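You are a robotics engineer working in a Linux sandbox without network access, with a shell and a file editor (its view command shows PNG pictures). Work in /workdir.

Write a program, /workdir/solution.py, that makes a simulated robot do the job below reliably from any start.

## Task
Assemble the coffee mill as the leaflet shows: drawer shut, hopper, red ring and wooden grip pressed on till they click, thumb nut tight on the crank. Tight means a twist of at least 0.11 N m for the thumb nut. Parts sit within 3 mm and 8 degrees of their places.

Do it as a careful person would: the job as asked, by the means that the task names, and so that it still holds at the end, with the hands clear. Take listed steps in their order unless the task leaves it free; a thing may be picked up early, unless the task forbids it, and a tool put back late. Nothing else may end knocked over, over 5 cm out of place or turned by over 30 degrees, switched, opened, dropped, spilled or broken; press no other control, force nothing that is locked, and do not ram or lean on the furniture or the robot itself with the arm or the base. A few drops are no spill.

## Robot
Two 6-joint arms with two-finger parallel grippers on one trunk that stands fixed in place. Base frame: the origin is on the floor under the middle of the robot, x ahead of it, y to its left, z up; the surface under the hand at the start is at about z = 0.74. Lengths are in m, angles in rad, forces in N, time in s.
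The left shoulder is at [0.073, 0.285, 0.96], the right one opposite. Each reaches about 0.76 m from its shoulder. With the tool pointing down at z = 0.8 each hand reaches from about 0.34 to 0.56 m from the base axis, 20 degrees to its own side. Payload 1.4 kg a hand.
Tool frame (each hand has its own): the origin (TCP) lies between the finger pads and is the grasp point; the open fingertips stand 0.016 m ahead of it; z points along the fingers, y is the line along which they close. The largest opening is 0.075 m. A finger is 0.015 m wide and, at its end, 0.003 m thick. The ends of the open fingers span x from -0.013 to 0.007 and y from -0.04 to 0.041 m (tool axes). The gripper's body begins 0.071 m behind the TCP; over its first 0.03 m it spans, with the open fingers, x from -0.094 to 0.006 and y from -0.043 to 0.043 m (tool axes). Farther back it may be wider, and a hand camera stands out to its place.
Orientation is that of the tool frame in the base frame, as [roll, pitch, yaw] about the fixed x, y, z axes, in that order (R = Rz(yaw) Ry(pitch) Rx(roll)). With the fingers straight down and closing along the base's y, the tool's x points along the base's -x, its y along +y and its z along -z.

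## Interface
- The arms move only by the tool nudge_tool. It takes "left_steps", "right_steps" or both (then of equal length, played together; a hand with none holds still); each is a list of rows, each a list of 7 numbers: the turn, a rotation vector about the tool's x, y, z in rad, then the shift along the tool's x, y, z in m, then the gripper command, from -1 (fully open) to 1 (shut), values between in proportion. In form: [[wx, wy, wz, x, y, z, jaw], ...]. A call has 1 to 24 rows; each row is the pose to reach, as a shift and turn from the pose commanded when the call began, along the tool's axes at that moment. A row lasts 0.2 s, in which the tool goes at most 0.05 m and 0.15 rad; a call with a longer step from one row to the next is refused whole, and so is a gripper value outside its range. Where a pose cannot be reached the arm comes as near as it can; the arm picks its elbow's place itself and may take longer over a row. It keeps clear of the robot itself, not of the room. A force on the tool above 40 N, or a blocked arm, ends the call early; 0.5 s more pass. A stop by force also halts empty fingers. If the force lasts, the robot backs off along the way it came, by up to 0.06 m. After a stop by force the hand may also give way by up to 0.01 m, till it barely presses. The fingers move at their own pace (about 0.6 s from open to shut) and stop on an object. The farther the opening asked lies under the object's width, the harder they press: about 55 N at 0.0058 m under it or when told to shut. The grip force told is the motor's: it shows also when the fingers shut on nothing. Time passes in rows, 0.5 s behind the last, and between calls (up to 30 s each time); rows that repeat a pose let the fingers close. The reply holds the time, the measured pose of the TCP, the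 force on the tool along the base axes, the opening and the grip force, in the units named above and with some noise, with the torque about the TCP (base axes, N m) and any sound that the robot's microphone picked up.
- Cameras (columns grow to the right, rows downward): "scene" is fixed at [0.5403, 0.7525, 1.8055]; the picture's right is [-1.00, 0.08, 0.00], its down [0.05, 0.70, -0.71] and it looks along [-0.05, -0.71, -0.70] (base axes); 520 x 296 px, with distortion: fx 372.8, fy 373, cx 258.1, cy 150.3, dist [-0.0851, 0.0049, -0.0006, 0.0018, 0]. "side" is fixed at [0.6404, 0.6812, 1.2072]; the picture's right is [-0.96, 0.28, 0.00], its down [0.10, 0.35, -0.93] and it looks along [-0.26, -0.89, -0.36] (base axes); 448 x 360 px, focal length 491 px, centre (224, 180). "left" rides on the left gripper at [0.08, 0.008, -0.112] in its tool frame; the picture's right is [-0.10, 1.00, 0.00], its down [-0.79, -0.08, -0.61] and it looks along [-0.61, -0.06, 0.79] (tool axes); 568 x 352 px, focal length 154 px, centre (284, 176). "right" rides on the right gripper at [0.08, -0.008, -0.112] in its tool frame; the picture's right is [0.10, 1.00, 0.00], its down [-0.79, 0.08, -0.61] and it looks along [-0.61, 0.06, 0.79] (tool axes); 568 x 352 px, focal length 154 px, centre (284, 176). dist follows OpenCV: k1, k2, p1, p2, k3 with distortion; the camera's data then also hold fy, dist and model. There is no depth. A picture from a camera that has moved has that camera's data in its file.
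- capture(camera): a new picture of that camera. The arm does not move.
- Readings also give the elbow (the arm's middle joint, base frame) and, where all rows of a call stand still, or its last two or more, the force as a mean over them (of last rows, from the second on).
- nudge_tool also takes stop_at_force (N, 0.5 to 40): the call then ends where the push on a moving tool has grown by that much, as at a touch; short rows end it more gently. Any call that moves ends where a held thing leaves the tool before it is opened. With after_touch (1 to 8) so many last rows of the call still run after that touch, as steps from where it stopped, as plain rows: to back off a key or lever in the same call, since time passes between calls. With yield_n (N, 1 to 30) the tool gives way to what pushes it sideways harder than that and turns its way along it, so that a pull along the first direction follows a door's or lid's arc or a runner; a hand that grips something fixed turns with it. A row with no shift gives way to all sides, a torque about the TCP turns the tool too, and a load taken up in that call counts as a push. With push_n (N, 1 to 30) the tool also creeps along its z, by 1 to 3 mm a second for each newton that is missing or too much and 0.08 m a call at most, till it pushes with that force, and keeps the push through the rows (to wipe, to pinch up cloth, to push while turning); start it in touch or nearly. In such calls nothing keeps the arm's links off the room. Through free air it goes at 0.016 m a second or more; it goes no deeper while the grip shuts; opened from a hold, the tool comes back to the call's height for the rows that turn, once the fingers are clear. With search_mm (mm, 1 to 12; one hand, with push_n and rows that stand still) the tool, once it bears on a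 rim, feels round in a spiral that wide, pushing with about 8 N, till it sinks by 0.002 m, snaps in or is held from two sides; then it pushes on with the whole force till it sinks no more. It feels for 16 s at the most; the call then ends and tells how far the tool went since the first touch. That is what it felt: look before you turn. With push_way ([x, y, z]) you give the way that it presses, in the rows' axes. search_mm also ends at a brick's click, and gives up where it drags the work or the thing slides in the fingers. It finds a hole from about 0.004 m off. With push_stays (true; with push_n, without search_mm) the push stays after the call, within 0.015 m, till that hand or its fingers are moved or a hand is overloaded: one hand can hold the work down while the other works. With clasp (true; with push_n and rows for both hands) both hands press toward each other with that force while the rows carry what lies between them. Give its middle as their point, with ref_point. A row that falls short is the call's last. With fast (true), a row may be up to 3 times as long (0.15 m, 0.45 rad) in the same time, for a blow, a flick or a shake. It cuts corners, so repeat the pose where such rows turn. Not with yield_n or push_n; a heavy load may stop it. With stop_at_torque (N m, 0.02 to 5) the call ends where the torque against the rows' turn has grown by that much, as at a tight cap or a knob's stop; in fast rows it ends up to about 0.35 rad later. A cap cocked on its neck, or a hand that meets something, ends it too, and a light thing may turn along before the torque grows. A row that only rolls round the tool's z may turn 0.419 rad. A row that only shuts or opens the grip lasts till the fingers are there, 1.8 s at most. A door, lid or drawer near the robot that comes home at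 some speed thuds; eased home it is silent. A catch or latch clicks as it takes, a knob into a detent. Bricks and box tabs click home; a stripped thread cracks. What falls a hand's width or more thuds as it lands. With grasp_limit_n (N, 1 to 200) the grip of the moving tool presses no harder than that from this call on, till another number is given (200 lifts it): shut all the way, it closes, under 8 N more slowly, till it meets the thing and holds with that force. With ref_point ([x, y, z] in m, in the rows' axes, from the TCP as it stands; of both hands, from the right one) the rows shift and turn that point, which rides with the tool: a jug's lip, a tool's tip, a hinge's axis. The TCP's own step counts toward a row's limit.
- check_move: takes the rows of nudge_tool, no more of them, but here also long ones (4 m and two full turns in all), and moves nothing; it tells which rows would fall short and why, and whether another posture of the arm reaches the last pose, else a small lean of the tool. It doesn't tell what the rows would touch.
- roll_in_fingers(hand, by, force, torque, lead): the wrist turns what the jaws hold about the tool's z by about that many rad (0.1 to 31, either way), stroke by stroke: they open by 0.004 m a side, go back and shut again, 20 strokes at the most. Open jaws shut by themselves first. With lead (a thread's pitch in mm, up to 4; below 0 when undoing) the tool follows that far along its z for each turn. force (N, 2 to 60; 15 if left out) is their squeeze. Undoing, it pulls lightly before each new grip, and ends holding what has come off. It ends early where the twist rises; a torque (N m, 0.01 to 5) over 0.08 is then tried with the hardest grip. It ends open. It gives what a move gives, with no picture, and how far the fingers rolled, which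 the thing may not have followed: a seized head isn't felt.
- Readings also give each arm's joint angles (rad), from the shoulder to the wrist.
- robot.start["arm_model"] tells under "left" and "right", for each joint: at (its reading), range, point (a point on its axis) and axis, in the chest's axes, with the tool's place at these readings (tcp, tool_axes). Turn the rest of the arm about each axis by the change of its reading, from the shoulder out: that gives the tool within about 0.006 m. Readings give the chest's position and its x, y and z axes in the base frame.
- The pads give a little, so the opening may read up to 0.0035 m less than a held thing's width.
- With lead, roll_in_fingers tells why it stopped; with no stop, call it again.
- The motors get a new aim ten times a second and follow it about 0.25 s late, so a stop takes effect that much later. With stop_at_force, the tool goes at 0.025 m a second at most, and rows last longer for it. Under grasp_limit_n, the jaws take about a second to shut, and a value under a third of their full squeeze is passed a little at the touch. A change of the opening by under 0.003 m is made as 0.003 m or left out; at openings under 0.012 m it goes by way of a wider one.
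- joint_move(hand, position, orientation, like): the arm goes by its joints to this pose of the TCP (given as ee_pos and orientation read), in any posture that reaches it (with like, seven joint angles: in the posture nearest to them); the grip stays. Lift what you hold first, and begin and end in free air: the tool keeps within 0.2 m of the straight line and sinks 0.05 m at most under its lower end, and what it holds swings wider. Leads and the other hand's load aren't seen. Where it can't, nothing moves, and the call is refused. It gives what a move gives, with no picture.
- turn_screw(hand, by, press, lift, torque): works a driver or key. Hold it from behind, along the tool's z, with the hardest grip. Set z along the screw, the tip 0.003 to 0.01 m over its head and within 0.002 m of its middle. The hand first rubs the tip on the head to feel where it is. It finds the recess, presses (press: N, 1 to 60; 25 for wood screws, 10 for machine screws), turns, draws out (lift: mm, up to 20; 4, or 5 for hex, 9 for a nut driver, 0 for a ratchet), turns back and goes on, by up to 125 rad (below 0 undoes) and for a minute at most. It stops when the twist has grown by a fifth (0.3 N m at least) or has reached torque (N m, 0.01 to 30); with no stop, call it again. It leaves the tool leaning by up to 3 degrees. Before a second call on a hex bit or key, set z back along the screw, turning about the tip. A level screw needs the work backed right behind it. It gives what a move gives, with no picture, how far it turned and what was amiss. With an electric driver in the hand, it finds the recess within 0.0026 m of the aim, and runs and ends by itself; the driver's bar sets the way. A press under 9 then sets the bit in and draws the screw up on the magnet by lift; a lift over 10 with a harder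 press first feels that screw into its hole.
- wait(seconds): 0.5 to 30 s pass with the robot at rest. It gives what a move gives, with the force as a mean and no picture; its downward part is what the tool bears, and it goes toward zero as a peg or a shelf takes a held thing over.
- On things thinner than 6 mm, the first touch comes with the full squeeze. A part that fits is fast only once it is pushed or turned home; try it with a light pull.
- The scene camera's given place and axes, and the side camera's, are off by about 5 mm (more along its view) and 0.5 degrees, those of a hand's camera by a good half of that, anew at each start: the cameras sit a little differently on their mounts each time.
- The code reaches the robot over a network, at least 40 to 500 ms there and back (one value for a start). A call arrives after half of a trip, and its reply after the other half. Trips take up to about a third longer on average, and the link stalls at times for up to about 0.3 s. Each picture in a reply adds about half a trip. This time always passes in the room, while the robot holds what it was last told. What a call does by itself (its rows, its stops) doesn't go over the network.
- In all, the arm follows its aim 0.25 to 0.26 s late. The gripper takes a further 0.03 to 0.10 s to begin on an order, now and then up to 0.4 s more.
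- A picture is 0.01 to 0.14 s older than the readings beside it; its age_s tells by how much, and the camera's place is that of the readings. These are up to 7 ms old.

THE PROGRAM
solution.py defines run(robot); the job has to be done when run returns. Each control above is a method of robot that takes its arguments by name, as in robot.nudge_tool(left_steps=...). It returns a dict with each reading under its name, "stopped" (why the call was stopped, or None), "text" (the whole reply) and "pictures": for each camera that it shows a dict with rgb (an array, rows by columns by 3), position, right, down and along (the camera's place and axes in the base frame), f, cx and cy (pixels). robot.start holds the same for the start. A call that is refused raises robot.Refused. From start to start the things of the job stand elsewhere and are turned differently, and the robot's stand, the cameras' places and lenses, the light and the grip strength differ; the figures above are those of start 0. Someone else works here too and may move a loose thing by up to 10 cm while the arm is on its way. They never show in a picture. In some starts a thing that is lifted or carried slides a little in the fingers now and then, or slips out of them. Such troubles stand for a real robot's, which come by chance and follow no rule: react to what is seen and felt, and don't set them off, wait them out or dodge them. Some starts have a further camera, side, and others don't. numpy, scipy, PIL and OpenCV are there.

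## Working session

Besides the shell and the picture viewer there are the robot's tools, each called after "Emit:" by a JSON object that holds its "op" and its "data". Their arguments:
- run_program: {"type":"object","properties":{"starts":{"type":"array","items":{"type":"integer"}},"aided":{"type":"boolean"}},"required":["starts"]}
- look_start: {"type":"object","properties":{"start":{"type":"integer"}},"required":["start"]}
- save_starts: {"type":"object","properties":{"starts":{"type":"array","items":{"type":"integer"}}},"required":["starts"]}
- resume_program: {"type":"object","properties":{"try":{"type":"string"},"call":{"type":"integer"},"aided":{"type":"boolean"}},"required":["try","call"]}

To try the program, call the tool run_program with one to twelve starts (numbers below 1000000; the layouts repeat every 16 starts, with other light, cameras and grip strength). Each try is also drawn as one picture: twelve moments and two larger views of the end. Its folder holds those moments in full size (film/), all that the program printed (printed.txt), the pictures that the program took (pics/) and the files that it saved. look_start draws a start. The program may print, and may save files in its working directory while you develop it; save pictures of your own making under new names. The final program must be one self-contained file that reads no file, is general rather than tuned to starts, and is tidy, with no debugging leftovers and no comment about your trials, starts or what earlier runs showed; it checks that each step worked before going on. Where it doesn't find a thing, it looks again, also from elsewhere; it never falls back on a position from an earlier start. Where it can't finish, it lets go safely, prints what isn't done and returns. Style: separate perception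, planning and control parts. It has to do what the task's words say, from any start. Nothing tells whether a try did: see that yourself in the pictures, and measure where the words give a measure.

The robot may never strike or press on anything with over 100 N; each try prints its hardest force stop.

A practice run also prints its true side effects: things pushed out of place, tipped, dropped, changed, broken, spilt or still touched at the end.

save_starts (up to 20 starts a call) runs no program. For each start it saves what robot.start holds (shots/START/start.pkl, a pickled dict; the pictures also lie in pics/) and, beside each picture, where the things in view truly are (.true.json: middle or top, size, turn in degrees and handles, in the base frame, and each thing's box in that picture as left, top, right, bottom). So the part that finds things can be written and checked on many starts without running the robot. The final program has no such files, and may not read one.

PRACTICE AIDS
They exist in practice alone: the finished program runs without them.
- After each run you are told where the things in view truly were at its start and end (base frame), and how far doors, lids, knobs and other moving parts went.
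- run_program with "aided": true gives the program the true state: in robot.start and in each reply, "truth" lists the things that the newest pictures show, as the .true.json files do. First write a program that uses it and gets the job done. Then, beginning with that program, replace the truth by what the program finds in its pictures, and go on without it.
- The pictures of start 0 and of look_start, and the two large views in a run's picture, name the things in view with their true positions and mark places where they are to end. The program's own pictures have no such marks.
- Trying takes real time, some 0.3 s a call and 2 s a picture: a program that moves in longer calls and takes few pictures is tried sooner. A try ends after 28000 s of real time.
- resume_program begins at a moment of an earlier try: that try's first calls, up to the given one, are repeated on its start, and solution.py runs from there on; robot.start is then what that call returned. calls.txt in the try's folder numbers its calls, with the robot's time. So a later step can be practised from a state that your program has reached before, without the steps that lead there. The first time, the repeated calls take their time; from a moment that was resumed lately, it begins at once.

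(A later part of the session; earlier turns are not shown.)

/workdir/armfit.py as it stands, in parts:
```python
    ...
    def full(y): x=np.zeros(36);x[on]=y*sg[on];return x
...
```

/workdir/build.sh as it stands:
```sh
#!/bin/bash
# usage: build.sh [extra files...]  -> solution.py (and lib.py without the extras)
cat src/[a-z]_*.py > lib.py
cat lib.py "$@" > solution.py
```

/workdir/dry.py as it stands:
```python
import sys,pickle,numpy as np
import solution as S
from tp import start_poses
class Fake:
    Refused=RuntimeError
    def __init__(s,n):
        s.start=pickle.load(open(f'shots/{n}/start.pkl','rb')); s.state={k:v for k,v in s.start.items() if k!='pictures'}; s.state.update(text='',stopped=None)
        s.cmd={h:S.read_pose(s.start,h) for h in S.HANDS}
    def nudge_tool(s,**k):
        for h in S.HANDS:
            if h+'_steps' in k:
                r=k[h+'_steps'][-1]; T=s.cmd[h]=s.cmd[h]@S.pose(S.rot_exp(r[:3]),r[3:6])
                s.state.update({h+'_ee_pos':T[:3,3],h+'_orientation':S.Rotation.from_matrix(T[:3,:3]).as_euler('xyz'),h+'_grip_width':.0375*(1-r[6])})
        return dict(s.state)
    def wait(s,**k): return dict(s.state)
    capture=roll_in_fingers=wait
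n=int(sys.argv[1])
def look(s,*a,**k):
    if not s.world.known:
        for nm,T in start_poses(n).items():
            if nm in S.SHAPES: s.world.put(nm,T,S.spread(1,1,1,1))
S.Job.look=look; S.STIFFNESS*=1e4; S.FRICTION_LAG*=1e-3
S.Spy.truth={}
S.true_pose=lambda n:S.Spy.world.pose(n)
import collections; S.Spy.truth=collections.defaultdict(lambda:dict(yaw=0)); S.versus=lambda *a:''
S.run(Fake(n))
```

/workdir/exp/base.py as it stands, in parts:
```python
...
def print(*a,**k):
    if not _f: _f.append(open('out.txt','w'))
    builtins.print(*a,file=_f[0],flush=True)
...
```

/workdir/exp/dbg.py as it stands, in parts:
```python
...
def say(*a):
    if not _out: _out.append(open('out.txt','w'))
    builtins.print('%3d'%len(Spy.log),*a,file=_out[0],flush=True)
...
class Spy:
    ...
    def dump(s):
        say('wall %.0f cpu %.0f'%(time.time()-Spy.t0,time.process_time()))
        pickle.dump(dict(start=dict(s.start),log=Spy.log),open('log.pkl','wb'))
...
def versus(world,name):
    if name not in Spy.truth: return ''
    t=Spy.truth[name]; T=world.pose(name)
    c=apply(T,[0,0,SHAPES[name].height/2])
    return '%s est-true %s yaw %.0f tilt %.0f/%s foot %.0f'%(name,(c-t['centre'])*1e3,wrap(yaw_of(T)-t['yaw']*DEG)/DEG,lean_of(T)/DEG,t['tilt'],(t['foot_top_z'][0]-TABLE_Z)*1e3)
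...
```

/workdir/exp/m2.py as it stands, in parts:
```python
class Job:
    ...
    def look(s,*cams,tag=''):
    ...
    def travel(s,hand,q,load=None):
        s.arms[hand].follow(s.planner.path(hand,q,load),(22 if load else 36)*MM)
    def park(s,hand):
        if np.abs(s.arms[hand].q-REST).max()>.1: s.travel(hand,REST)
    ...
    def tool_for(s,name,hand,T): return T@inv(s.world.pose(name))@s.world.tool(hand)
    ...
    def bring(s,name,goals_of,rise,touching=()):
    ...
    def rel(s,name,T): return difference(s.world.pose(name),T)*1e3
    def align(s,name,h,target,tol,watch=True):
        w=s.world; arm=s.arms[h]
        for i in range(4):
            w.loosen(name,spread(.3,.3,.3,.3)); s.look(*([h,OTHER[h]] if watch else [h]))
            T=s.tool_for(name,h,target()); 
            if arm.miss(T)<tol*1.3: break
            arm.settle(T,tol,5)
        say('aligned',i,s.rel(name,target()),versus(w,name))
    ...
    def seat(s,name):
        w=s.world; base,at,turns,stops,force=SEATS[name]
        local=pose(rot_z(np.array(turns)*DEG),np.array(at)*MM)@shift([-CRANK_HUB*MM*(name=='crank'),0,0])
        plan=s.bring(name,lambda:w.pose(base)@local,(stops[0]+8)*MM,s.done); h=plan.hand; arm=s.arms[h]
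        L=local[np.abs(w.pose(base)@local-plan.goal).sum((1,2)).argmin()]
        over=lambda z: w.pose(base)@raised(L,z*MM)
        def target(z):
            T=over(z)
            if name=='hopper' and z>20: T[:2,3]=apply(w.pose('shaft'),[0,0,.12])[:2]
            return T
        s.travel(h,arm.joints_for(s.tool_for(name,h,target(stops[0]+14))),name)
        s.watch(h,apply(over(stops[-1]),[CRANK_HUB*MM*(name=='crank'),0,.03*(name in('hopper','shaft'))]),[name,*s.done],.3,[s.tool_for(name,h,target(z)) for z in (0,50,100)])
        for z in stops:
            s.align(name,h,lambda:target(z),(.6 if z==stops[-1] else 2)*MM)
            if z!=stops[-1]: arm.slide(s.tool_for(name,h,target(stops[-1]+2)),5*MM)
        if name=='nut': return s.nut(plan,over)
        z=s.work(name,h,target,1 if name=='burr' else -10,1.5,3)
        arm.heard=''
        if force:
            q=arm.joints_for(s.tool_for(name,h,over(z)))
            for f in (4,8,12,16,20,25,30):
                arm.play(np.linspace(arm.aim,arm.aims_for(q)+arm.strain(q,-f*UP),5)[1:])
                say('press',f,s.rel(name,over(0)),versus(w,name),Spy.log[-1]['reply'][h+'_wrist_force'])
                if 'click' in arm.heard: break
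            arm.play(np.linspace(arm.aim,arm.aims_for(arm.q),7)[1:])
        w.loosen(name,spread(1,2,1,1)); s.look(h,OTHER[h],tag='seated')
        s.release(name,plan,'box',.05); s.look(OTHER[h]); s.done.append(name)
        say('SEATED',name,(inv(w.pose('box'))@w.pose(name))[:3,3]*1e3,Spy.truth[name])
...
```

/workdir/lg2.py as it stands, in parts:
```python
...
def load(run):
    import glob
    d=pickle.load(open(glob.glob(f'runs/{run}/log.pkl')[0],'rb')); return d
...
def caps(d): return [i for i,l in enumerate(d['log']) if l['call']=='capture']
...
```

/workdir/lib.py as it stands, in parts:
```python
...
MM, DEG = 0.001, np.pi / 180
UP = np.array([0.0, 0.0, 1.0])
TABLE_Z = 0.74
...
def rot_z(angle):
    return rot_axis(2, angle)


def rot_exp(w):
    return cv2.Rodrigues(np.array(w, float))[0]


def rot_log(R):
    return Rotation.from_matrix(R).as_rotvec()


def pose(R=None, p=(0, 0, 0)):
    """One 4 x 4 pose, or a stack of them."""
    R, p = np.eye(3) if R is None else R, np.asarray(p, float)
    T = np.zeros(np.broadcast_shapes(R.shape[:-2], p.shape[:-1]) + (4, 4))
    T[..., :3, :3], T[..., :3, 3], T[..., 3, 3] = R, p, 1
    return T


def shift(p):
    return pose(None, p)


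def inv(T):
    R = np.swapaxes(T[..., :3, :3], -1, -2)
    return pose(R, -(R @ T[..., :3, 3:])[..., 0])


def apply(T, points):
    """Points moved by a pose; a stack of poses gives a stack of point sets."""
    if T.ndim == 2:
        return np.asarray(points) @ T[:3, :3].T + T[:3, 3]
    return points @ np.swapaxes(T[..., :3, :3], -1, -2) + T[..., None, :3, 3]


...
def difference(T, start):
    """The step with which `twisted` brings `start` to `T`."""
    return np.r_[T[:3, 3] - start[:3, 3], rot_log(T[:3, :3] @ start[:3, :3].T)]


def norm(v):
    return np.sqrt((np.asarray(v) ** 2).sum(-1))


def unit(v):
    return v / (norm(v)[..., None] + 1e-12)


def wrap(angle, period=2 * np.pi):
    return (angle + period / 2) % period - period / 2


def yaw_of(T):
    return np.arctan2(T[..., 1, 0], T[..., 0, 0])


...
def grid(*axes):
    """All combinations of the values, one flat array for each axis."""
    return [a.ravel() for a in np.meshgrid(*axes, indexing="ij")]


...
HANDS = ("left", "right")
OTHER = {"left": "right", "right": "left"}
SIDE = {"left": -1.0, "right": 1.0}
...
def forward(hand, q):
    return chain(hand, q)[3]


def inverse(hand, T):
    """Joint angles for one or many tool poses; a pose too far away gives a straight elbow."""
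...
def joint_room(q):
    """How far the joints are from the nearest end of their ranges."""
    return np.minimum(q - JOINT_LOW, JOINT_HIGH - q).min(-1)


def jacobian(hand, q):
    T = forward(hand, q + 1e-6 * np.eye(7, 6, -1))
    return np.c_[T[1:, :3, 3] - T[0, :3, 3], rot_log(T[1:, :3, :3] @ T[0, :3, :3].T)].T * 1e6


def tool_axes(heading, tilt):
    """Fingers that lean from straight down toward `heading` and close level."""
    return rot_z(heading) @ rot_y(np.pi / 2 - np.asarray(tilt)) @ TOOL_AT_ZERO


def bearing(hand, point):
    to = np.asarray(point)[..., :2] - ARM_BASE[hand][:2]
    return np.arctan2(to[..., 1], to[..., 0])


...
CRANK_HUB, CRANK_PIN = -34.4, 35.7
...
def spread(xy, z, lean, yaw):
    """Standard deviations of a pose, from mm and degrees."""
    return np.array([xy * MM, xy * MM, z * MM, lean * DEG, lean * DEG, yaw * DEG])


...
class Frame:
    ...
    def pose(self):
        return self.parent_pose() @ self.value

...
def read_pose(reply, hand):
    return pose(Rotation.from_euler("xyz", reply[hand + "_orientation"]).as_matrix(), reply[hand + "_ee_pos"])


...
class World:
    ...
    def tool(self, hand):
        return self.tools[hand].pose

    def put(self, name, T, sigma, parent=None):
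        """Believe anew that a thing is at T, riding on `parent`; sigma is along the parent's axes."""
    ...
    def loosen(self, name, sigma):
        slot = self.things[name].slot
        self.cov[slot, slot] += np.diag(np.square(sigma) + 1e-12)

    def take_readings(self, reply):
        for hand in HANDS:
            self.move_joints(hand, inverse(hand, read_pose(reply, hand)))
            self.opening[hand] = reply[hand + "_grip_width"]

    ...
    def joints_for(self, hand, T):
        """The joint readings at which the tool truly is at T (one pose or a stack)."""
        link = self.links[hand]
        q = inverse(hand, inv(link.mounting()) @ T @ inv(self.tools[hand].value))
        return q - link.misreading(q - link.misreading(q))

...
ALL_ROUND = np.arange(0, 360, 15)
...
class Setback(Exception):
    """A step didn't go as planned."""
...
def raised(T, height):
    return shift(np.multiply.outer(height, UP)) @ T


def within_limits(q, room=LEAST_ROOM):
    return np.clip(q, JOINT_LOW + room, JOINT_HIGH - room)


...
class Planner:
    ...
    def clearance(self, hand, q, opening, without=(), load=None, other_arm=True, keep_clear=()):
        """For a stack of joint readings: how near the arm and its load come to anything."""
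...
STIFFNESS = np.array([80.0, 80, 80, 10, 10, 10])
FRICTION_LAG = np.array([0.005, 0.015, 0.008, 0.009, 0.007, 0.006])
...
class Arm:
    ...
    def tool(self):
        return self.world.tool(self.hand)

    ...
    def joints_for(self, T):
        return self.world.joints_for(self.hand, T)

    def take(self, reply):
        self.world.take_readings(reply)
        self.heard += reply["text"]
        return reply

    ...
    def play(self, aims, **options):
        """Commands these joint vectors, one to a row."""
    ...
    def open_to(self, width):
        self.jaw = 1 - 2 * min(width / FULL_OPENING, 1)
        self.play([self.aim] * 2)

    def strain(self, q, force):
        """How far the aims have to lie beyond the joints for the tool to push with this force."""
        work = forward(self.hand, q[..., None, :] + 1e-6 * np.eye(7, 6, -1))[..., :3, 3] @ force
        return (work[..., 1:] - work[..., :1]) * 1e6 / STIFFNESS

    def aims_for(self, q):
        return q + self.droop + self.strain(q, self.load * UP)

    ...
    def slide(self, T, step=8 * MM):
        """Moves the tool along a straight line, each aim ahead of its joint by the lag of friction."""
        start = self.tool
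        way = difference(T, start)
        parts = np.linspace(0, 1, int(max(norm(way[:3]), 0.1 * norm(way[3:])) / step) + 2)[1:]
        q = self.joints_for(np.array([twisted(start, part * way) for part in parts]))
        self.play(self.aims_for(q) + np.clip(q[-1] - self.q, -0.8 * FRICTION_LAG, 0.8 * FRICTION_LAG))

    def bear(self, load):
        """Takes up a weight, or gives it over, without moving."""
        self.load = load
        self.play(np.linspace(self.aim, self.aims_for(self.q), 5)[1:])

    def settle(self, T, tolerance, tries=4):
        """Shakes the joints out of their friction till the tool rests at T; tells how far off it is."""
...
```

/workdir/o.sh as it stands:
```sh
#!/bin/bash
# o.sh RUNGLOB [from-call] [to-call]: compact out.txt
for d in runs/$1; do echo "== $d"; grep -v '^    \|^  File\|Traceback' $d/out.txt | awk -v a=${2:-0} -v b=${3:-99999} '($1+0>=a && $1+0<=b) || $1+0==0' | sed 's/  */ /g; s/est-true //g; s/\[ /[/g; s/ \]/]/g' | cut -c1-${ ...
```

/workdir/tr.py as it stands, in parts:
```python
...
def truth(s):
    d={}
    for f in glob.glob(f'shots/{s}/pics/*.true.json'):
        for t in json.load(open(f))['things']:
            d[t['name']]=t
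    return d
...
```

```bash
cd /workdir
cat > mkres.py <<'E'
import sys,pickle,base64,zlib
from lg2 import *
run,call=sys.argv[1],int(sys.argv[2]); d=load(run)
i=max(k for k in caps(d) if k<=call)
s=dict(d['log'][i]['world']); cmd={h:read_pose(d['start'],h) for h in HANDS}; jaw={h:-1. for h in HANDS}
for l in d['log'][:call]:
    for h in HANDS:
        if h+'_steps' in l['args']:
            r=l['args'][h+'_steps'][-1]; cmd[h]=cmd[h]@pose(rot_exp(r[:3]),r[3:6]); jaw[h]=r[6]
            if l['reply']['stopped']: cmd[h]=read_pose(l['reply'],h)
s.update(aim={h:inverse(h,cmd[h]) for h in HANDS},jaw=jaw)
open('exp/res.py','w').write(f'''
import base64,zlib
SAVED=pickle.loads(zlib.decompress(base64.b64decode({base64.b64encode(zlib.compress(pickle.dumps(s)))!r})))
def restore(w,arms,start):
    s=SAVED
    for f,(p,v) in zip(w.frames,s['frames']): f.parent=None if p is None else w.frames[p]; f.value=v
    n=len(s['cov']); w.cov[:n,:n]=s['cov']; w.known=set(s['known']); w.take_readings(start)
    for h in HANDS: arms[h].aim=s['aim'][h]; arms[h].jaw=s['jaw'][h]
FIRST=pickle.loads({pickle.dumps({**{k:v for k,v in d['start'].items() if k not in('pictures','truth')},'pictures':{c:{k:v for k,v in p.items() if k!='rgb'} for c,p in d['start']['pictures'].items()}})!r})
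''')
print('snapshot',i,{h:difference(cmd[h],read_pose([l for l in d['log'][:call] if l['call']!='capture'][-1]['reply'],h))*1e3 for h in HANDS})
E
python3 mkres.py '014*' 345
cat > exp/m3.py <<'E'

def glide(arm,Ts,force=np.zeros(3),**opt):
    q=arm.joints_for(Ts); back=np.vstack([arm.q,q]); lead=np.zeros(6); leads=[]
    for dq in np.diff(back,axis=0):
        lead=np.clip(lead+4*dq,-.8*FRICTION_LAG,.8*FRICTION_LAG); leads.append(lead)
    arm.play(arm.aims_for(q)+leads+arm.strain(q,force),**opt)
def feel(h):
    r=[l for l in Spy.log if l['call']!='capture'][-1]['reply']
    return 'F %s Mz %.2f'%(np.array(r[h+'_wrist_force']),r[h+'_wrist_torque'][2])
def tru(): 
    n,c=Spy.truth['nut'],Spy.truth['crank']; b=Spy.truth['box']
    return 'nut z %.0f/%.0f/%.0f yaw %s tilt %s crank yaw %s tilt %s foot %.0f box %s %s'%(n['foot_top_z'][0]*1e3-740,n['centre'][2]*1e3-740,n['foot_top_z'][1]*1e3-740,n['yaw'],n['tilt'],c['yaw'],c['tilt'],c['foot_top_z'][0]*1e3-740,b['centre'][:2],b['yaw'])
def screw(s):
    w=s.world; name='nut'; h='right'; o=OTHER[h]; arm=s.arms[h]; other=s.arms[o]
    over=lambda z: pose(None,[*apply(w.pose('shaft'),[0,0,.12])[:2],TABLE_Z+z*MM])
    heads=bearing(h,over(0)[:3,3])+np.linspace(75,-75,21)*DEG
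    goals=over(175)@pose(rot_z(ALL_ROUND*DEG))
    plan=s.bring(name,lambda:goals,20*MM,s.done)
    phi,tilt=grid(np.arange(30,91,15)*DEG*-SIDE[o],np.array([66,70,74,78])*DEG)
    R=tool_axes(phi+np.pi-SIDE[o]*20*DEG,tilt)@rot_z(SIDE[o]*np.pi/2)
    tools=pose(R,over(160)[:3,3]+.07*rot_z(phi)[...,0])@shift([0,0,.004])
    q=w.joints_for(o,tools); cl=s.planner.clearance(o,q,.004,other_arm=False); say(np.c_[phi/DEG,tilt/DEG,joint_room(q)*10,cl*1e3])
    k=np.argmax(np.minimum(joint_room(q),.15)*100+np.minimum(cl,.01)*1e3+tilt); B=tools[k]; say('blocker',k)
    other.open_to(.004); s.travel(o,other.joints_for(raised(B,.035))); other.settle(raised(B,.035),2*MM,1); s.look(o); other.slide(B); other.settle(B,1.5*MM,2)
    def nut_at(z,head):
        T=s.tool_for(name,h,over(z)); return over(0)@pose(rot_z(wrap(head+np.pi-yaw_of(T))))@inv(over(0))@over(z)
    s.travel(h,arm.joints_for(s.tool_for(name,h,nut_at(200,heads[0]))),name)
    s.align(name,h,lambda:nut_at(186,heads[0]),.7*MM)
    glide(arm,np.array([s.tool_for(name,h,nut_at(z,heads[0])) for z in np.linspace(186,172,10)])); say('lower',s.rel(name,over(0))[:3],feel(h),tru())
    for n in range(16):
        z=(w.pose(name)[2,3]-TABLE_Z)/MM
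        Ts=np.array([s.tool_for(name,h,nut_at(z-.6*i/20,a)) for i,a in enumerate(heads)])
        tight=False
        for part in (Ts[1:6],Ts[6:11],Ts[11:16],Ts[16:]):
            glide(arm,part,-1.5*UP*(n<1))
            give=norm(other.tool[:3,3]-B[:3,3])*1e3
            say('turn',n,difference(arm.tool,part[-1])*1e3,feel(h),'| blk %.1f'%give,feel(o),tru())
            if give>5 or abs(Spy.log[-1]['reply'][h+'_wrist_torque'][2])>.2: tight=True; break
        s.look(o)
        if tight: break
        w.put(name,w.pose(name),spread(.3,.6,.3,1),w.things['box'])
        arm.bear(0); arm.open_to(.036); z=(w.pose(name)[2,3]-TABLE_Z)/MM
        Ts=pose(tool_axes(heads,0*heads),over(z+16+3)[:3,3])
        glide(arm,Ts[::-1][1:]); say('back',difference(arm.tool,Ts[0])*1e3); arm.settle(Ts[0],2*MM,2); s.look(h,o); say('nut at',s.rel(name,over(0))[:3])
        arm.open_to(0); say('width %.1f'%(arm.opening*1e3)); w.put(name,w.pose(name),spread(.3,.3,.3,1),w.tools[h])
    w.put(name,w.pose(name),spread(.3,.6,.3,1),w.things['box'])
    arm.open_to(.04); arm.slide(raised(arm.tool,.03)); s.look(h,o); say('end',s.rel(name,over(0))[:3],tru())
def run(robot):
    spy=Spy(robot); now=spy.start; spy.start=FIRST
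    try:
        job=Job(spy); restore(job.world,job.arms,now); job.done=['box','drawer','burr','shaft','hopper','ring','crank']
        screw(job)
    except BaseException: say(traceback.format_exc())
    spy.dump()
E
./build.sh exp/dbg.py exp/m2.py exp/res.py exp/m3.py
cat > dry2.py <<'E'
import sys,re
src=open('dry.py').read().replace("S.run(Fake(n))","""f=Fake(n)
for h in S.HANDS:
    T=f.cmd[h]=S.forward(h,S.SAVED['aim'][h]); f.state.update({h+'_ee_pos':T[:3,3],h+'_orientation':S.Rotation.from_matrix(T[:3,:3]).as_euler('xyz')})
f.start=dict(f.state); S.tru=lambda:''
S.run(f)""")
exec(src)
E
timeout 200 python3 dry2.py 10; head -40 out.txt | cut -c1-150; tail -5 out.txt | cut -c1-150
```

```text
snapshot 344 {'left': array([  1.23,  -0.46,   1.17,  -7.54, -10.49,   2.58]), 'right': array([-0.  ,  0.94,  5.79,  8.99, -7.79,  2.89])}
  0 PICK nut right cost 0.5 tilt 0 width 23 goal [298.6   3.1 915. ] yaw -105
  7 width 0.0 
  9 lift err [ 0. -0.  0. -0.  0. -0.]
  9  droop [-0.  0. -0.  0.  0.  0.] in hand [-0.  0.  0. -0. -0. -0.]
  9 [[30.  66.  -1.5 10.2]
 [30.  70.  -2.7 10.9]
 [30.  74.  -4.1 11.4]
 [30.  78.  -5.8 13.3]
 [45.  66.   1.9  9.5]
 [45.  70.   1.3 10.5]
 [45.  74.   0.6 11.6]
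 [45.  78.   0.1 13.3]
 [60.  66.   1.9 -0.1]
 [60.  70.   1.2 -0.1]
 [60.  74.   0.5 -0. ]
 [60.  78.  -0.2  0. ]
 [75.  66.   3.1 -3.4]
 [75.  70.   2.5 -3.5]
 [75.  74.   2.  -3.3]
 [75.  78.   1.5 -3.7]
 [90.  66.   0.6 -1.3]
 [90.  70.   0.2 -1. ]
 [90.  74.  -0.1 -0.8]
 [90.  78.  -0.3 -0.6]]
  9 blocker 4
 15 aligned 1 [ 0. -0.  0. -0. -0. -0.] 
 16 lower [ -0.  -0. 172.] F [-0.1  0.   0.7] Mz 0.00 
 17 turn 0 [ 0. -0. -0. -0.  0. -0.] F [-0.1  0.   0.7] Mz 0.00 | blk 0.0 F [ 0.5  0.5 -0.3] Mz 0.00 
 18 turn 0 [ 0. -0. -0. -0.  0. -0.] F [-0.1  0.   0.7] Mz 0.00 | blk 0.0 F [ 0.5  0.5 -0.3] Mz 0.00 
 19 turn 0 [ 0. -0.  0. -0. -0. -0.] F [-0.1  0.   0.7] Mz 0.00 | blk 0.0 F [ 0.5  0.5 -0.3] Mz 0.00 
 20 turn 0 [ 0. -0.  0. -0. -0. -0.] F [-0.1  0.   0.7] Mz 0.00 | blk 0.0 F [ 0.5  0.5 -0.3] Mz 0.00 
 23 back [-0. -0.  0.  0. -0.  0.]
 23 nut at [  0.   -0.  171.4]
 24 width 0.0
 25 turn 1 [ 0. -0. -0. -0.  0. -0.] F [-0.1  0.   0.7] Mz 0.00 | blk 0.0 F [ 0.5  0.5 -0.3] Mz 0.00 
 26 turn 1 [ 0. -0. -0. -0.  0. -0.] F [-0.1  0.   0.7] Mz 0.00 | blk 0.0 F [ 0.5  0.5 -0.3] Mz 0.00 
 27 turn 1 [ 0. -0.  0. -0. -0. -0.] F [-0.1  0.   0.7] Mz 0.00 | blk 0.0 F [ 0.5  0.5 -0.3] Mz 0.00 
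 28 turn 1 [ 0. -0.  0. -0. -0. -0.] F [-0.1  0.   0.7] Mz 0.00 | blk 0.0 F [ 0.5  0.5 -0.3] Mz 0.00 
 31 back [-0. -0.  0.  0. -0.  0.]
 31 nut at [  0.   -0.  170.8]
143 back [-0. -0.  0.  0. -0.  0.]
143 nut at [  0.   -0.  162.4]
144 width 0.0
146 end [  0.   -0.  162.4] 
146 wall 1 cpu 2
```

Emit:
{"op": "resume_program", "data": {"try": "014_start10", "call": 345, "aided": true}}

```text
start 10: the program ran to its end; ended at 891 s after 105 calls; force stops 0; side effects: mill crank is still touched; picture: runs/015_start10/film.png
truly, at the start (base frame, m): mill box middle [0.56, -0.125, 0.788], turned -154.0 degrees; grounds drawer middle [0.548, 0.047, 0.762], turned -102.0 degrees; ring burr middle [0.454, 0.274, 0.75], turned 26.0 degrees; burr shaft middle [0.571, 0.18, 0.807], turned -56.0 degrees; crank middle [0.321, -0.292, 0.752], turned -64.0 degrees; bean hopper middle [0.367, -0.149, 0.77], turned -149.0 degrees; grind ring middle [0.427, -0.292, 0.747], turned -83.0 degrees; thumb nut middle [0.493, -0.253, 0.749], turned 135.0 degrees; wooden grip middle [0.598, -0.326, 0.758], turned 41.0 degrees; shaft block middle [0.571, 0.18, 0.751], turned -56.0 degrees
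truly, at the end (base frame, m): mill box middle [0.299, 0.004, 0.788], turned 165.0 degrees; grounds drawer middle [0.304, 0.023, 0.772], turned 165.0 degrees; ring burr middle [0.3, 0.003, 0.834], turned -14.0 degrees; burr shaft middle [0.299, 0.004, 0.86], turned -123.0 degrees; crank middle [0.318, 0.034, 0.907], turned 58.0 degrees; bean hopper middle [0.299, 0.004, 0.855], turned 176.0 degrees; grind ring middle [0.299, 0.004, 0.893], turned -51.0 degrees; thumb nut middle [0.299, 0.004, 0.922], turned 61.0 degrees; wooden grip middle [0.598, -0.326, 0.758], turned 41.0 degrees; shaft block middle [0.568, 0.18, 0.751], turned -56.0 degrees
```

```bash
cd /workdir; W=220 ./o.sh '015*' 14 60 | grep -v '^ \[' | head -50; tail -12 runs/015*/out.txt | cut -c1-220
```

```text
== runs/015_start10
 0 PICK nut right cost 0.5 tilt 0 width 23 goal [298.6 3.1 915.] yaw -105
 14 nut [0.7 -0.2 -0.3] yaw -0 tilt 0/0 foot 37 droop [-1.7 -2.3 -4.2 2.7 1.1 -1.] in hand [-0.7 -0. -1.1 0.7 -4.7 -2.7]
 14 [[30. 66. -1.5 10.2]
 14 blocker 4
 23 look right left crank 0.6
 28 look right left crank 0.5
 31 look right left crank 0.5
 31 aligned 2 [-0. -0.3 -0.2 2.7 2.5 0.1] nut [-1.2 -0.2 0.3] yaw -1 tilt 0/0 foot 185
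 32 lower [-1.1 0.7 174.7] F [0.9 1. 3.1] Mz 0.01 nut z 175/184/194 yaw -98.0 tilt 0 crank yaw 73.0 tilt 10 foot 148 box [0.299, 0.004] 165.0
 33 turn 0 [0.5 -0.9 -0. 1.4 5.7 6.1] F [-0.7 -0.7 1.5] Mz 0.05 | blk 2.7 F [-0.6 0. 1.6] Mz -0.01 nut z 175/184/194 yaw -135.0 tilt 0 crank yaw 58.0 tilt 10 foot 148 box [0.299, 0.004] 165.0
 34 turn 0 [0.4 -0.6 -0.1 2. 3.1 4.6] F [-2.6 -3.1 0.4] Mz 0.06 | blk 2.7 F [-0.2 0.1 1.] Mz 0.00 nut z 175/184/194 yaw -172.0 tilt 0 crank yaw 58.0 tilt 9 foot 148 box [0.299, 0.004] 165.0
 35 turn 0 [1.2 0. 1.1 4.4 -2.8 4.5] F [3.3 2.9 1.5] Mz 0.06 | blk 2.7 F [0.1 0.4 1.4] Mz -0.02 nut z 174/184/194 yaw 150.0 tilt 0 crank yaw 58.0 tilt 9 foot 148 box [0.299, 0.004] 165.0
 36 turn 0 [1.5 0.2 0.9 4.4 -1.1 5.4] F [1. 1.2 0.9] Mz 0.01 | blk 2.7 F [-0.4 -0.7 0.6] Mz 0.00 nut z 174/184/194 yaw 113.0 tilt 1 crank yaw 58.0 tilt 9 foot 148 box [0.299, 0.004] 165.0
 37 look left crank 0.3
 40 back [-0. 0.7 1.3 6.2 0.8 -3.1]
 42 look right left crank 0.4 right 0.6
 42 nut at [0.5 0.5 175.4]
 43 width 21.8
 44 turn 1 [1. -1.2 0.1 -3.9 -1.4 9.9] F [-2.1 -3.3 0.3] Mz 0.01 | blk 3.2 F [0.1 0.2 0.6] Mz -0.02 nut z 174/184/194 yaw 78.0 tilt 1 crank yaw 58.0 tilt 9 foot 148 box [0.299, 0.004] 165.0
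 45 turn 1 [1. -1.2 -0. -2.8 -1.7 5.3] F [-2.2 -2.4 -0.4] Mz 0.05 | blk 3.2 F [-0.2 -0.8 0.8] Mz 0.01 nut z 174/184/193 yaw 40.0 tilt 1 crank yaw 58.0 tilt 9 foot 148 box [0.299, 0.004] 165.0
 46 turn 1 [1.1 -0. 0.8 -2.7 -2.2 4.8] F [1.5 0.9 -0.6] Mz 0.05 | blk 3.3 F [-0.1 0.5 -0.7] Mz -0.02 nut z 174/184/193 yaw 2.0 tilt 1 crank yaw 58.0 tilt 9 foot 148 box [0.299, 0.004] 165.0
 47 turn 1 [1.1 0.2 1. 1.3 0.7 8.9] F [0.6 1.5 -0.8] Mz 0.02 | blk 3.3 F [-0.3 -0.7 -0.1] Mz -0.01 nut z 174/184/193 yaw -35.0 tilt 1 crank yaw 58.0 tilt 9 foot 149 box [0.299, 0.004] 165.0
 48 look left crank 0.3
 51 back [0.8 0.7 1.5 5.1 2.5 -4.3]
 53 look right left crank 0.4 right 0.6
 53 nut at [0.2 0.4 175.1]
 54 width 21.8
 55 turn 2 [0.3 -1.4 -0.6 -6.7 -1.2 4.4] F [-2.6 -3.1 -0.2] Mz 0.02 | blk 3.7 F [-0.5 0.3 0.9] Mz -0.02 nut z 174/184/193 yaw -70.0 tilt 0 crank yaw 57.0 tilt 9 foot 148 box [0.299, 0.004] 165.0
 56 turn 2 [0.7 -0.6 -0.1 -1.9 2.2 2.1] F [-1. -1.5 0.3] Mz 0.02 | blk 3.7 F [-1.5 -0.2 0.5] Mz 0.00 nut z 174/184/193 yaw -108.0 tilt 0 crank yaw 58.0 tilt 9 foot 148 box [0.299, 0.004] 165.0
 57 turn 2 [0.8 0.2 0.1 -1.1 -0.7 6.8] F [-0.2 0.4 -1.1] Mz 0.07 | blk 3.8 F [0. -0.3 1.7] Mz 0.01 nut z 174/183/193 yaw -145.0 tilt 1 crank yaw 58.0 tilt 9 foot 149 box [0.299, 0.004] 165.0
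 58 turn 2 [0.8 0.3 0.6 6.7 -1. -0.1] F [2. 1.7 0.8] Mz 0.06 | blk 3.8 F [0.7 0.4 1.1] Mz 0.02 nut z 174/183/193 yaw 177.0 tilt 0 crank yaw 58.0 tilt 9 foot 149 box [0.299, 0.004] 165.0
 59 look left crank 0.3
 91 turn 5 [ 0.5  0.2  0.2  3.6 -4.5  3.9] F [2.1 2.  1.4] Mz 0.03 | blk 4.9 F [ 0.7 -0.7  0.3] Mz 0.02 nut z 173/182/192 yaw 132.0 tilt 0 crank yaw 58.0 tilt 9 foot 148 box [0.299, 0.004] 165.0
 92 turn 5 [ 0.6  0.2  0.4  3.7 -1.   3. ] F [ 0.   0.  -0.2] Mz 0.08 | blk 4.9 F [-1.5  0.4  0.7] Mz 0.02 nut z 173/182/192 yaw 95.0 tilt 0 crank yaw 58.0 tilt 9 foot 149 box [0.299, 0.004] 165.0
 93 look  left crank 0.3
 96 back [-0.4  1.   0.   1.5  2.2  0.2]
 98 look  right left crank 0.4 right 0.6
 98 nut at [ -0.1   0.4 173.7]
 99 width 21.8
100 turn 6 [ 0.3 -0.9 -0.3 -7.2 -0.6 10.9] F [ 0.5  0.  -0.1] Mz 0.04 | blk 5.0 F [-0.6  0.5  0.5] Mz -0.04 nut z 173/182/192 yaw 59.0 tilt 1 crank yaw 57.0 tilt 9 foot 148 box [0.299, 0.004] 165.0
101 look  left crank 0.3
105 look  right left crank 0.2
105 end [ -0.1  -0.8 173.4] nut z 173/182/192 yaw 61.0 tilt 0 crank yaw 58.0 tilt 9 foot 149 box [0.299, 0.004] 165.0
105 wall 386 cpu 8
```

```bash
cd /workdir
python3 - <<'E'
s=open('exp/m3.py').read()
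a=s.index("    for n in range(16):"); b=s.index("def run(robot)")
s=s[:a]+'''    tangent=np.cross(unit((B[:3,3]-over(0)[:3,3])*[1,1,0]),UP)
    give=lambda:(other.tool[:3,3]-B[:3,3])@tangent*1e3
    def wrench(a): return np.linalg.solve(jacobian(a.hand,a.q).T,STIFFNESS*(a.aim-a.aims_for(a.q)))
    def report(tag): say(tag,'Mz %.2f own %.3f'%(Spy.log[-1]['reply'][h+'_wrist_torque'][2],wrench(arm)[5]),'blk %.1f'%give(),'N %.1f'%(wrench(other)[:3]@tangent),'w %.1f'%(arm.opening*1e3),tru())
    def swing(Ts,jaw,force=0,**opt):
        q=arm.joints_for(Ts); lead=np.zeros(6); leads=[]
        for dq in np.diff(np.vstack([arm.q,q]),axis=0):
            lead=np.clip(lead+4*dq,-.8*FRICTION_LAG,.8*FRICTION_LAG); leads.append(lead)
        aims=np.vstack([arm.aim,within_limits(arm.aims_for(q)+leads+arm.strain(q,-force*UP),.06)])
        steps=inv(forward(h,arm.aim))@forward(h,aims); arm.jaw=jaw
        rows=np.c_[rot_log(steps[:,:3,:3]),steps[:,:3,3],np.full(len(aims),jaw)]; rows[0,:6]=0
        r=arm.take(s.robot.nudge_tool(**{h+'_steps':rows.tolist()},fast=True,**opt)); arm.aim=aims[-1]
        if r['stopped'] or 'out of reach' in r['text']: raise Setback('stop')
        return r['time']
    ring=lambda z,hs: pose(tool_axes(hs,0*hs),over(z+16+3)[:3,3])
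    z=175; arm.load=0; w.put(name,w.pose(name),spread(.3,.6,.3,1),w.things['box']); seated=0
    for n in range(20):
        t=swing(ring(z-.3,heads[1:]),1,1.5*(n==0),grasp_limit_n=8); report('turn %d t %.0f'%(n,t)); say('   err',difference(arm.tool,ring(z-.3,heads[-1]))*1e3)
        z=max(z-.5,168.5); g=give(); seated+=wrench(arm)[5]<-.12
        swing(ring(z,heads[::-1][1:]),1-2*.034/.075); say('back',difference(arm.tool,ring(z,heads[0]))*1e3,'blk %.1f'%give()); arm.settle(ring(z,heads[0]),2.5*MM,2)
        if n%4==3 or seated: w.loosen(name,spread(0,1,0,0)); w.loosen('crank',spread(5,2,2,10)); s.look(h,o); say('nut at',s.rel(name,over(0))[:3])
        if seated: break
    arm.jaw=1; arm.play([arm.aim]*2,grasp_limit_n=200)
    for k in range(1,40):
        glide(arm,ring(z,heads[0]-np.array([k-.5,k])*2*DEG)); report('tight %d'%k)
        if wrench(arm)[5]<-.27: break
    s.look(h,o)
    for j in range(1,6):
        glide(arm,ring(z,heads[0]-np.array([k-j+.5,k-j])*2*DEG)); report('ease %d'%j)
        if wrench(arm)[5]>-.02: break
    arm.open_to(.04); report('open'); arm.slide(raised(arm.tool,.03)); other.slide(raised(other.tool,.04)); s.look(h,o); say('end',s.rel(name,over(0))[:3],tru())
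    w.put('crank',over(158.5)@pose(rot_z(Spy.truth['crank']['yaw']*DEG))@shift([-CRANK_HUB*MM,0,0]),spread(1,1,1,1),w.things['box']); s.look(h,o); say(versus(w,'crank'))
    s.done.append('nut'); s.seat('grip'); say(tru())
    for hand in HANDS: s.park(hand)
'''+s[b:]
s=s.replace("np.linspace(75,-75,21)*DEG","np.linspace(105,-105,13)*DEG").replace("other.settle(B,1.5*MM,2)","other.settle(B,.8*MM,4)")
open('exp/m3.py','w').write(s)
E
./build.sh exp/dbg.py exp/m2.py exp/res.py exp/m3.py; timeout 200 python3 dry2.py 10; tail -22 out.txt | cut -c1-150
```

```text
100 end [ -0.  -0. 172.] 
100 
100 PICK grip right cost 0.1 tilt 18 width 30 goal [368.7   3.1 909.2] yaw 90
107 width 0.0 
109 lift err [ 0.  0.  0. -0. -0. -0.]
109  droop [-0.  0.  0.  0. -0.  0.] in hand [-0.  0.  0. -0. -0.  0.]
112 watch dist 0.27 slope 17 angle 92
113 aligned 1 [-0. -0. -0. -0.  0. -0.] 
114 work 0 left 7.0 [-0.  0.  0. -0.  0. -0.] 
115 work 0 left -5.0 [-0.  0. -0.  0.  0. -0.] 
116 work 0 left -13.0 [-0.  0. -0.  0.  0. -0.] 
117 press 4 [ -0.  -0. -13.  -0.   0.  -0.]  [-0.1, 0.0, 0.7]
118 press 8 [ -0.  -0. -13.  -0.   0.  -0.]  [-0.1, 0.0, 0.7]
119 press 12 [ -0.  -0. -13.  -0.   0.  -0.]  [-0.1, 0.0, 0.7]
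120 press 16 [ -0.  -0. -13.  -0.   0.  -0.]  [-0.1, 0.0, 0.7]
121 press 20 [ -0.  -0. -13.  -0.   0.  -0.]  [-0.1, 0.0, 0.7]
122 press 25 [ -0.  -0. -13.  -0.   0.  -0.]  [-0.1, 0.0, 0.7]
123 press 30 [ -0.  -0. -13.  -0.   0.  -0.]  [-0.1, 0.0, 0.7]
127 
127 SEATED grip [-67.6 -17.5 155.9] {'yaw': 0}
127 
129 wall 2 cpu 3
```

```bash
cd /workdir && sed -i "s/if 'click' in arm.heard: break/if 'snap' in arm.heard: break/" exp/m2.py && ./build.sh exp/dbg.py exp/m2.py exp/res.py exp/m3.py
```

```text
(no output)
```

Emit:
{"op": "resume_program", "data": {"try": "014_start10", "call": 345, "aided": true}}

```text
start 10: the program ran to its end; ended at 972 s after 115 calls; force stops 0; side effects: none; picture: runs/016_start10/film.png
truly, at the start (base frame, m): mill box middle [0.56, -0.125, 0.788], turned -154.0 degrees; grounds drawer middle [0.548, 0.047, 0.762], turned -102.0 degrees; ring burr middle [0.454, 0.274, 0.75], turned 26.0 degrees; burr shaft middle [0.571, 0.18, 0.807], turned -56.0 degrees; crank middle [0.321, -0.292, 0.752], turned -64.0 degrees; bean hopper middle [0.367, -0.149, 0.77], turned -149.0 degrees; grind ring middle [0.427, -0.292, 0.747], turned -83.0 degrees; thumb nut middle [0.493, -0.253, 0.749], turned 135.0 degrees; wooden grip middle [0.598, -0.326, 0.758], turned 41.0 degrees; shaft block middle [0.571, 0.18, 0.751], turned -56.0 degrees
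truly, at the end (base frame, m): mill box middle [0.299, 0.004, 0.788], turned 165.0 degrees; grounds drawer middle [0.304, 0.023, 0.772], turned 165.0 degrees; ring burr middle [0.3, 0.003, 0.834], turned -14.0 degrees; burr shaft middle [0.3, 0.004, 0.86], turned -125.0 degrees; crank middle [0.32, 0.033, 0.907], turned 55.0 degrees; bean hopper middle [0.299, 0.004, 0.855], turned 176.0 degrees; grind ring middle [0.3, 0.004, 0.893], turned -53.0 degrees; thumb nut middle [0.3, 0.004, 0.924], turned 81.0 degrees; wooden grip middle [0.341, 0.064, 0.917], turned 105.0 degrees; shaft block middle [0.568, 0.18, 0.751], turned -56.0 degrees
```

```bash
cd /workdir; W=200 ./o.sh '016*' 32 | grep -v '^ \[' | sed 's/ box \[0.299, 0.004\] 165.0//' | grep -v ' err ' | head -90
```

```text
== runs/016_start10
 0 PICK nut right cost 0.5 tilt 0 width 23 goal [298.6 3.1 915.] yaw -105
 32 look right left crank 0.5
 32 aligned 2 [-0.2 -0.3 0.8 -4. -0.7 1.3] nut [-1.5 0. 1.3] yaw -0 tilt 0/1 foot 185
 33 lower [0.5 -0.5 175.5] F [0.6 1.5 4.3] Mz 0.01 nut z 175/184/194 yaw -69.0 tilt 1 crank yaw 73.0 tilt 9 foot 148
 34 turn 0 t 793 Mz 0.04 own -0.643 blk -0.2 N -3.4 w 21.8 nut z 174/184/193 yaw 82.0 tilt 0 crank yaw 57.0 tilt 9 foot 149
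 35 back [0.1 1.4 2.2 2.4 -1.3 -1.2] blk -0.3
 37 nut at [0.3 -0.3 176.3]
 39 tight 1 Mz 0.03 own -0.272 blk -0.2 N -2.8 w 21.8 nut z 174/184/193 yaw 81.0 tilt 1 crank yaw 57.0 tilt 9 foot 148
 41 look right left right 0.6
 42 ease 1 Mz -0.04 own 0.392 blk -0.1 N -2.8 w 21.8 nut z 174/184/194 yaw 83.0 tilt 1 crank yaw 57.0 tilt 10 foot 148
 43 open Mz 0.01 own 0.397 blk -0.2 N -2.5 w 39.9 nut z 174/184/194 yaw 83.0 tilt 1 crank yaw 57.0 tilt 10 foot 148
 47 end [0.3 -0. 175.5] nut z 174/184/194 yaw 83.0 tilt 1 crank yaw 57.0 tilt 10 foot 148
 49 crank [-0.4 -2. 3.1] yaw -1 tilt 2/10 foot 148
 49 PICK grip right cost 0.0 tilt 16 width 30 goal [337.6 61.5 907.6] yaw 101
 60 width 28.4 grip [-0.4 -0.1 0.2] yaw 0 tilt 0/0 foot 0
 63 grip [0.5 -0.7 1.7] yaw 0 tilt 1/1 foot 37 droop [-1.9 0.5 -9.5 4.1 0.5 -1.] in hand [-0.9 -0.3 -0.5 7.1 3.9 -8.1]
 66 watch dist 0.27 slope 18 angle 81
 68 look right left crank 0.6
 75 look right left crank 0.5
 82 look right left crank 0.6
 89 look right left crank 0.5
 94 aligned 3 [0.1 0.4 0. -1.9 2.7 2.1] grip [-0.2 -0.6 0.8] yaw -2 tilt 2/3 foot 185
 95 work 0 left 9.3 [0.2 0. 0. -0.1 -1.5 4.5] grip [-0.7 -1. 1.1] yaw -2 tilt 2/2 foot 175
 96 work 0 left -1.3 [0.8 -0.3 -0. -1.8 -5.5 0.5] grip [-0.9 -0.6 0.4] yaw -2 tilt 2/2 foot 165
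 97 work 0 left -4.0 [1.6 -1.1 -0. -11.8 -11.7 1.3] grip [-0.5 0.2 -0.3] yaw -2 tilt 1/3 foot 163
 98 work 1 left -4.6 [-0.4 -0.9 -0. -1.1 -1.4 -4.3] grip [-0.1 -0.6 0.1] yaw -2 tilt 2/4 foot 161
 99 work 2 left -5.6 [0.4 -0.7 -0. -4.7 0.7 -8.4] grip [-0.6 -0.9 0.1] yaw -2 tilt 2/5 foot 160
100 work 3 left -5.9 [0.6 -0.7 -0. -8.6 2.4 -8.5] grip [-0.7 0.3 0.8] yaw -2 tilt 2/5 foot 160
101 press 4 [0.7 -0. -7.4 -2. -6.7 -6.] grip [-0.3 -0.3 -0.6] yaw -2 tilt 2/6 foot 159 [-0.3, -0.4, 1.6]
102 press 8 [1.1 -0.8 -8.7 -4.9 -6.8 -4.5] grip [0.1 -1. -1.] yaw -2 tilt 2/6 foot 158 [1.2, 1.5, 3.8]
103 press 12 [2. -0.4 -12.9 -9.7 -7.9 -4.6] grip [0.9 -1.5 -2.2] yaw -3 tilt 2/9 foot 154 [1.8, 3.6, 7.8]
104 press 16 [2.5 -0.3 -17.4 -14.3 -5.3 -2.8] grip [-0.5 -2.3 -2.7] yaw -3 tilt 2/12 foot 149 [0.9, 2.7, 9.4]
105 >> heard: snap
105 press 20 [2.9 -0.4 -21.1 -19.9 -5.8 -1.8] grip [-0.1 -2.4 -3.4] yaw -4 tilt 3/17 foot 145 [2.2, 3.9, 12.5]
108 look seated right left crank 0.3
112 look released right crank 0.1
112 grip [1.8 3.9 -4.4] yaw -3 tilt 4/9 foot 156
113 look left grip 0.2 crank 0.6
113 SEATED grip [-25.5 -72.2 154.2] {'name': 'wooden grip', 'centre': [0.341, 0.064, 0.917], 'size': [0.03, 0.03, 0.036], 'yaw': 105.0, 'tilt': 9, 'foot_top_z': [0.896, 0.939]}
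113 nut z 174/184/194 yaw 81.0 tilt 1 crank yaw 55.0 tilt 9 foot 148
115 wall 305 cpu 8
```

```bash
cd /workdir && python3 - <<'E'
s=open('exp/m3.py').read()
s=s.replace("    def wrench(a): return np.linalg.solve(jacobian(a.hand,a.q).T,STIFFNESS*(a.aim-a.aims_for(a.q)))","    def wrench(a):\n        r=[l for l in Spy.log if l['call']!='capture'][-1]['reply']; return -np.r_[r[a.hand+'_wrist_force'],r[a.hand+'_wrist_torque']]")
s=s.replace("'Mz %.2f own %.3f'%(Spy.log[-1]['reply'][h+'_wrist_torque'][2],wrench(arm)[5])","'Mz %.2f j6 %.3f'%(-wrench(arm)[5],10*(arm.aim-arm.q)[5]),wrench(arm)[:3]")
s=s.replace("seated+=wrench(arm)[5]<-.12","seated+=wrench(arm)[5]<-.12 or g>2.5").replace("if wrench(arm)[5]<-.27: break","if wrench(arm)[5]<-.25 or give()>14: break")
open('exp/m3.py','w').write(s)
E
./build.sh exp/dbg.py exp/m2.py exp/res.py exp/m3.py; timeout 200 python3 dry2.py 10; tail -2 out.txt | cut -c1-150
```

```text
127 
129 wall 2 cpu 3
```

Emit:
{"op": "resume_program", "data": {"try": "014_start10", "call": 345, "aided": true}}

```text
start 10: the program ran to its end; ended at 1090 s after 179 calls; force stops 0; side effects: none; picture: runs/017_start10/film.png
truly, at the start (base frame, m): mill box middle [0.56, -0.125, 0.788], turned -154.0 degrees; grounds drawer middle [0.548, 0.047, 0.762], turned -102.0 degrees; ring burr middle [0.454, 0.274, 0.75], turned 26.0 degrees; burr shaft middle [0.571, 0.18, 0.807], turned -56.0 degrees; crank middle [0.321, -0.292, 0.752], turned -64.0 degrees; bean hopper middle [0.367, -0.149, 0.77], turned -149.0 degrees; grind ring middle [0.427, -0.292, 0.747], turned -83.0 degrees; thumb nut middle [0.493, -0.253, 0.749], turned 135.0 degrees; wooden grip middle [0.598, -0.326, 0.758], turned 41.0 degrees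; shaft block middle [0.571, 0.18, 0.751], turned -56.0 degrees
truly, at the end (base frame, m): mill box middle [0.299, 0.004, 0.788], turned 165.0 degrees; grounds drawer middle [0.304, 0.023, 0.772], turned 165.0 degrees; ring burr middle [0.3, 0.003, 0.834], turned -14.0 degrees; burr shaft middle [0.299, 0.004, 0.86], turned -140.0 degrees; crank middle [0.32, 0.032, 0.912], turned 54.0 degrees; bean hopper middle [0.299, 0.004, 0.855], turned 176.0 degrees; grind ring middle [0.3, 0.004, 0.893], turned -68.0 degrees; thumb nut middle [0.3, 0.005, 0.919], turned 150.0 degrees; wooden grip middle [0.341, 0.061, 0.928], turned 102.0 degrees; shaft block middle [0.568, 0.18, 0.751], turned -56.0 degrees
```

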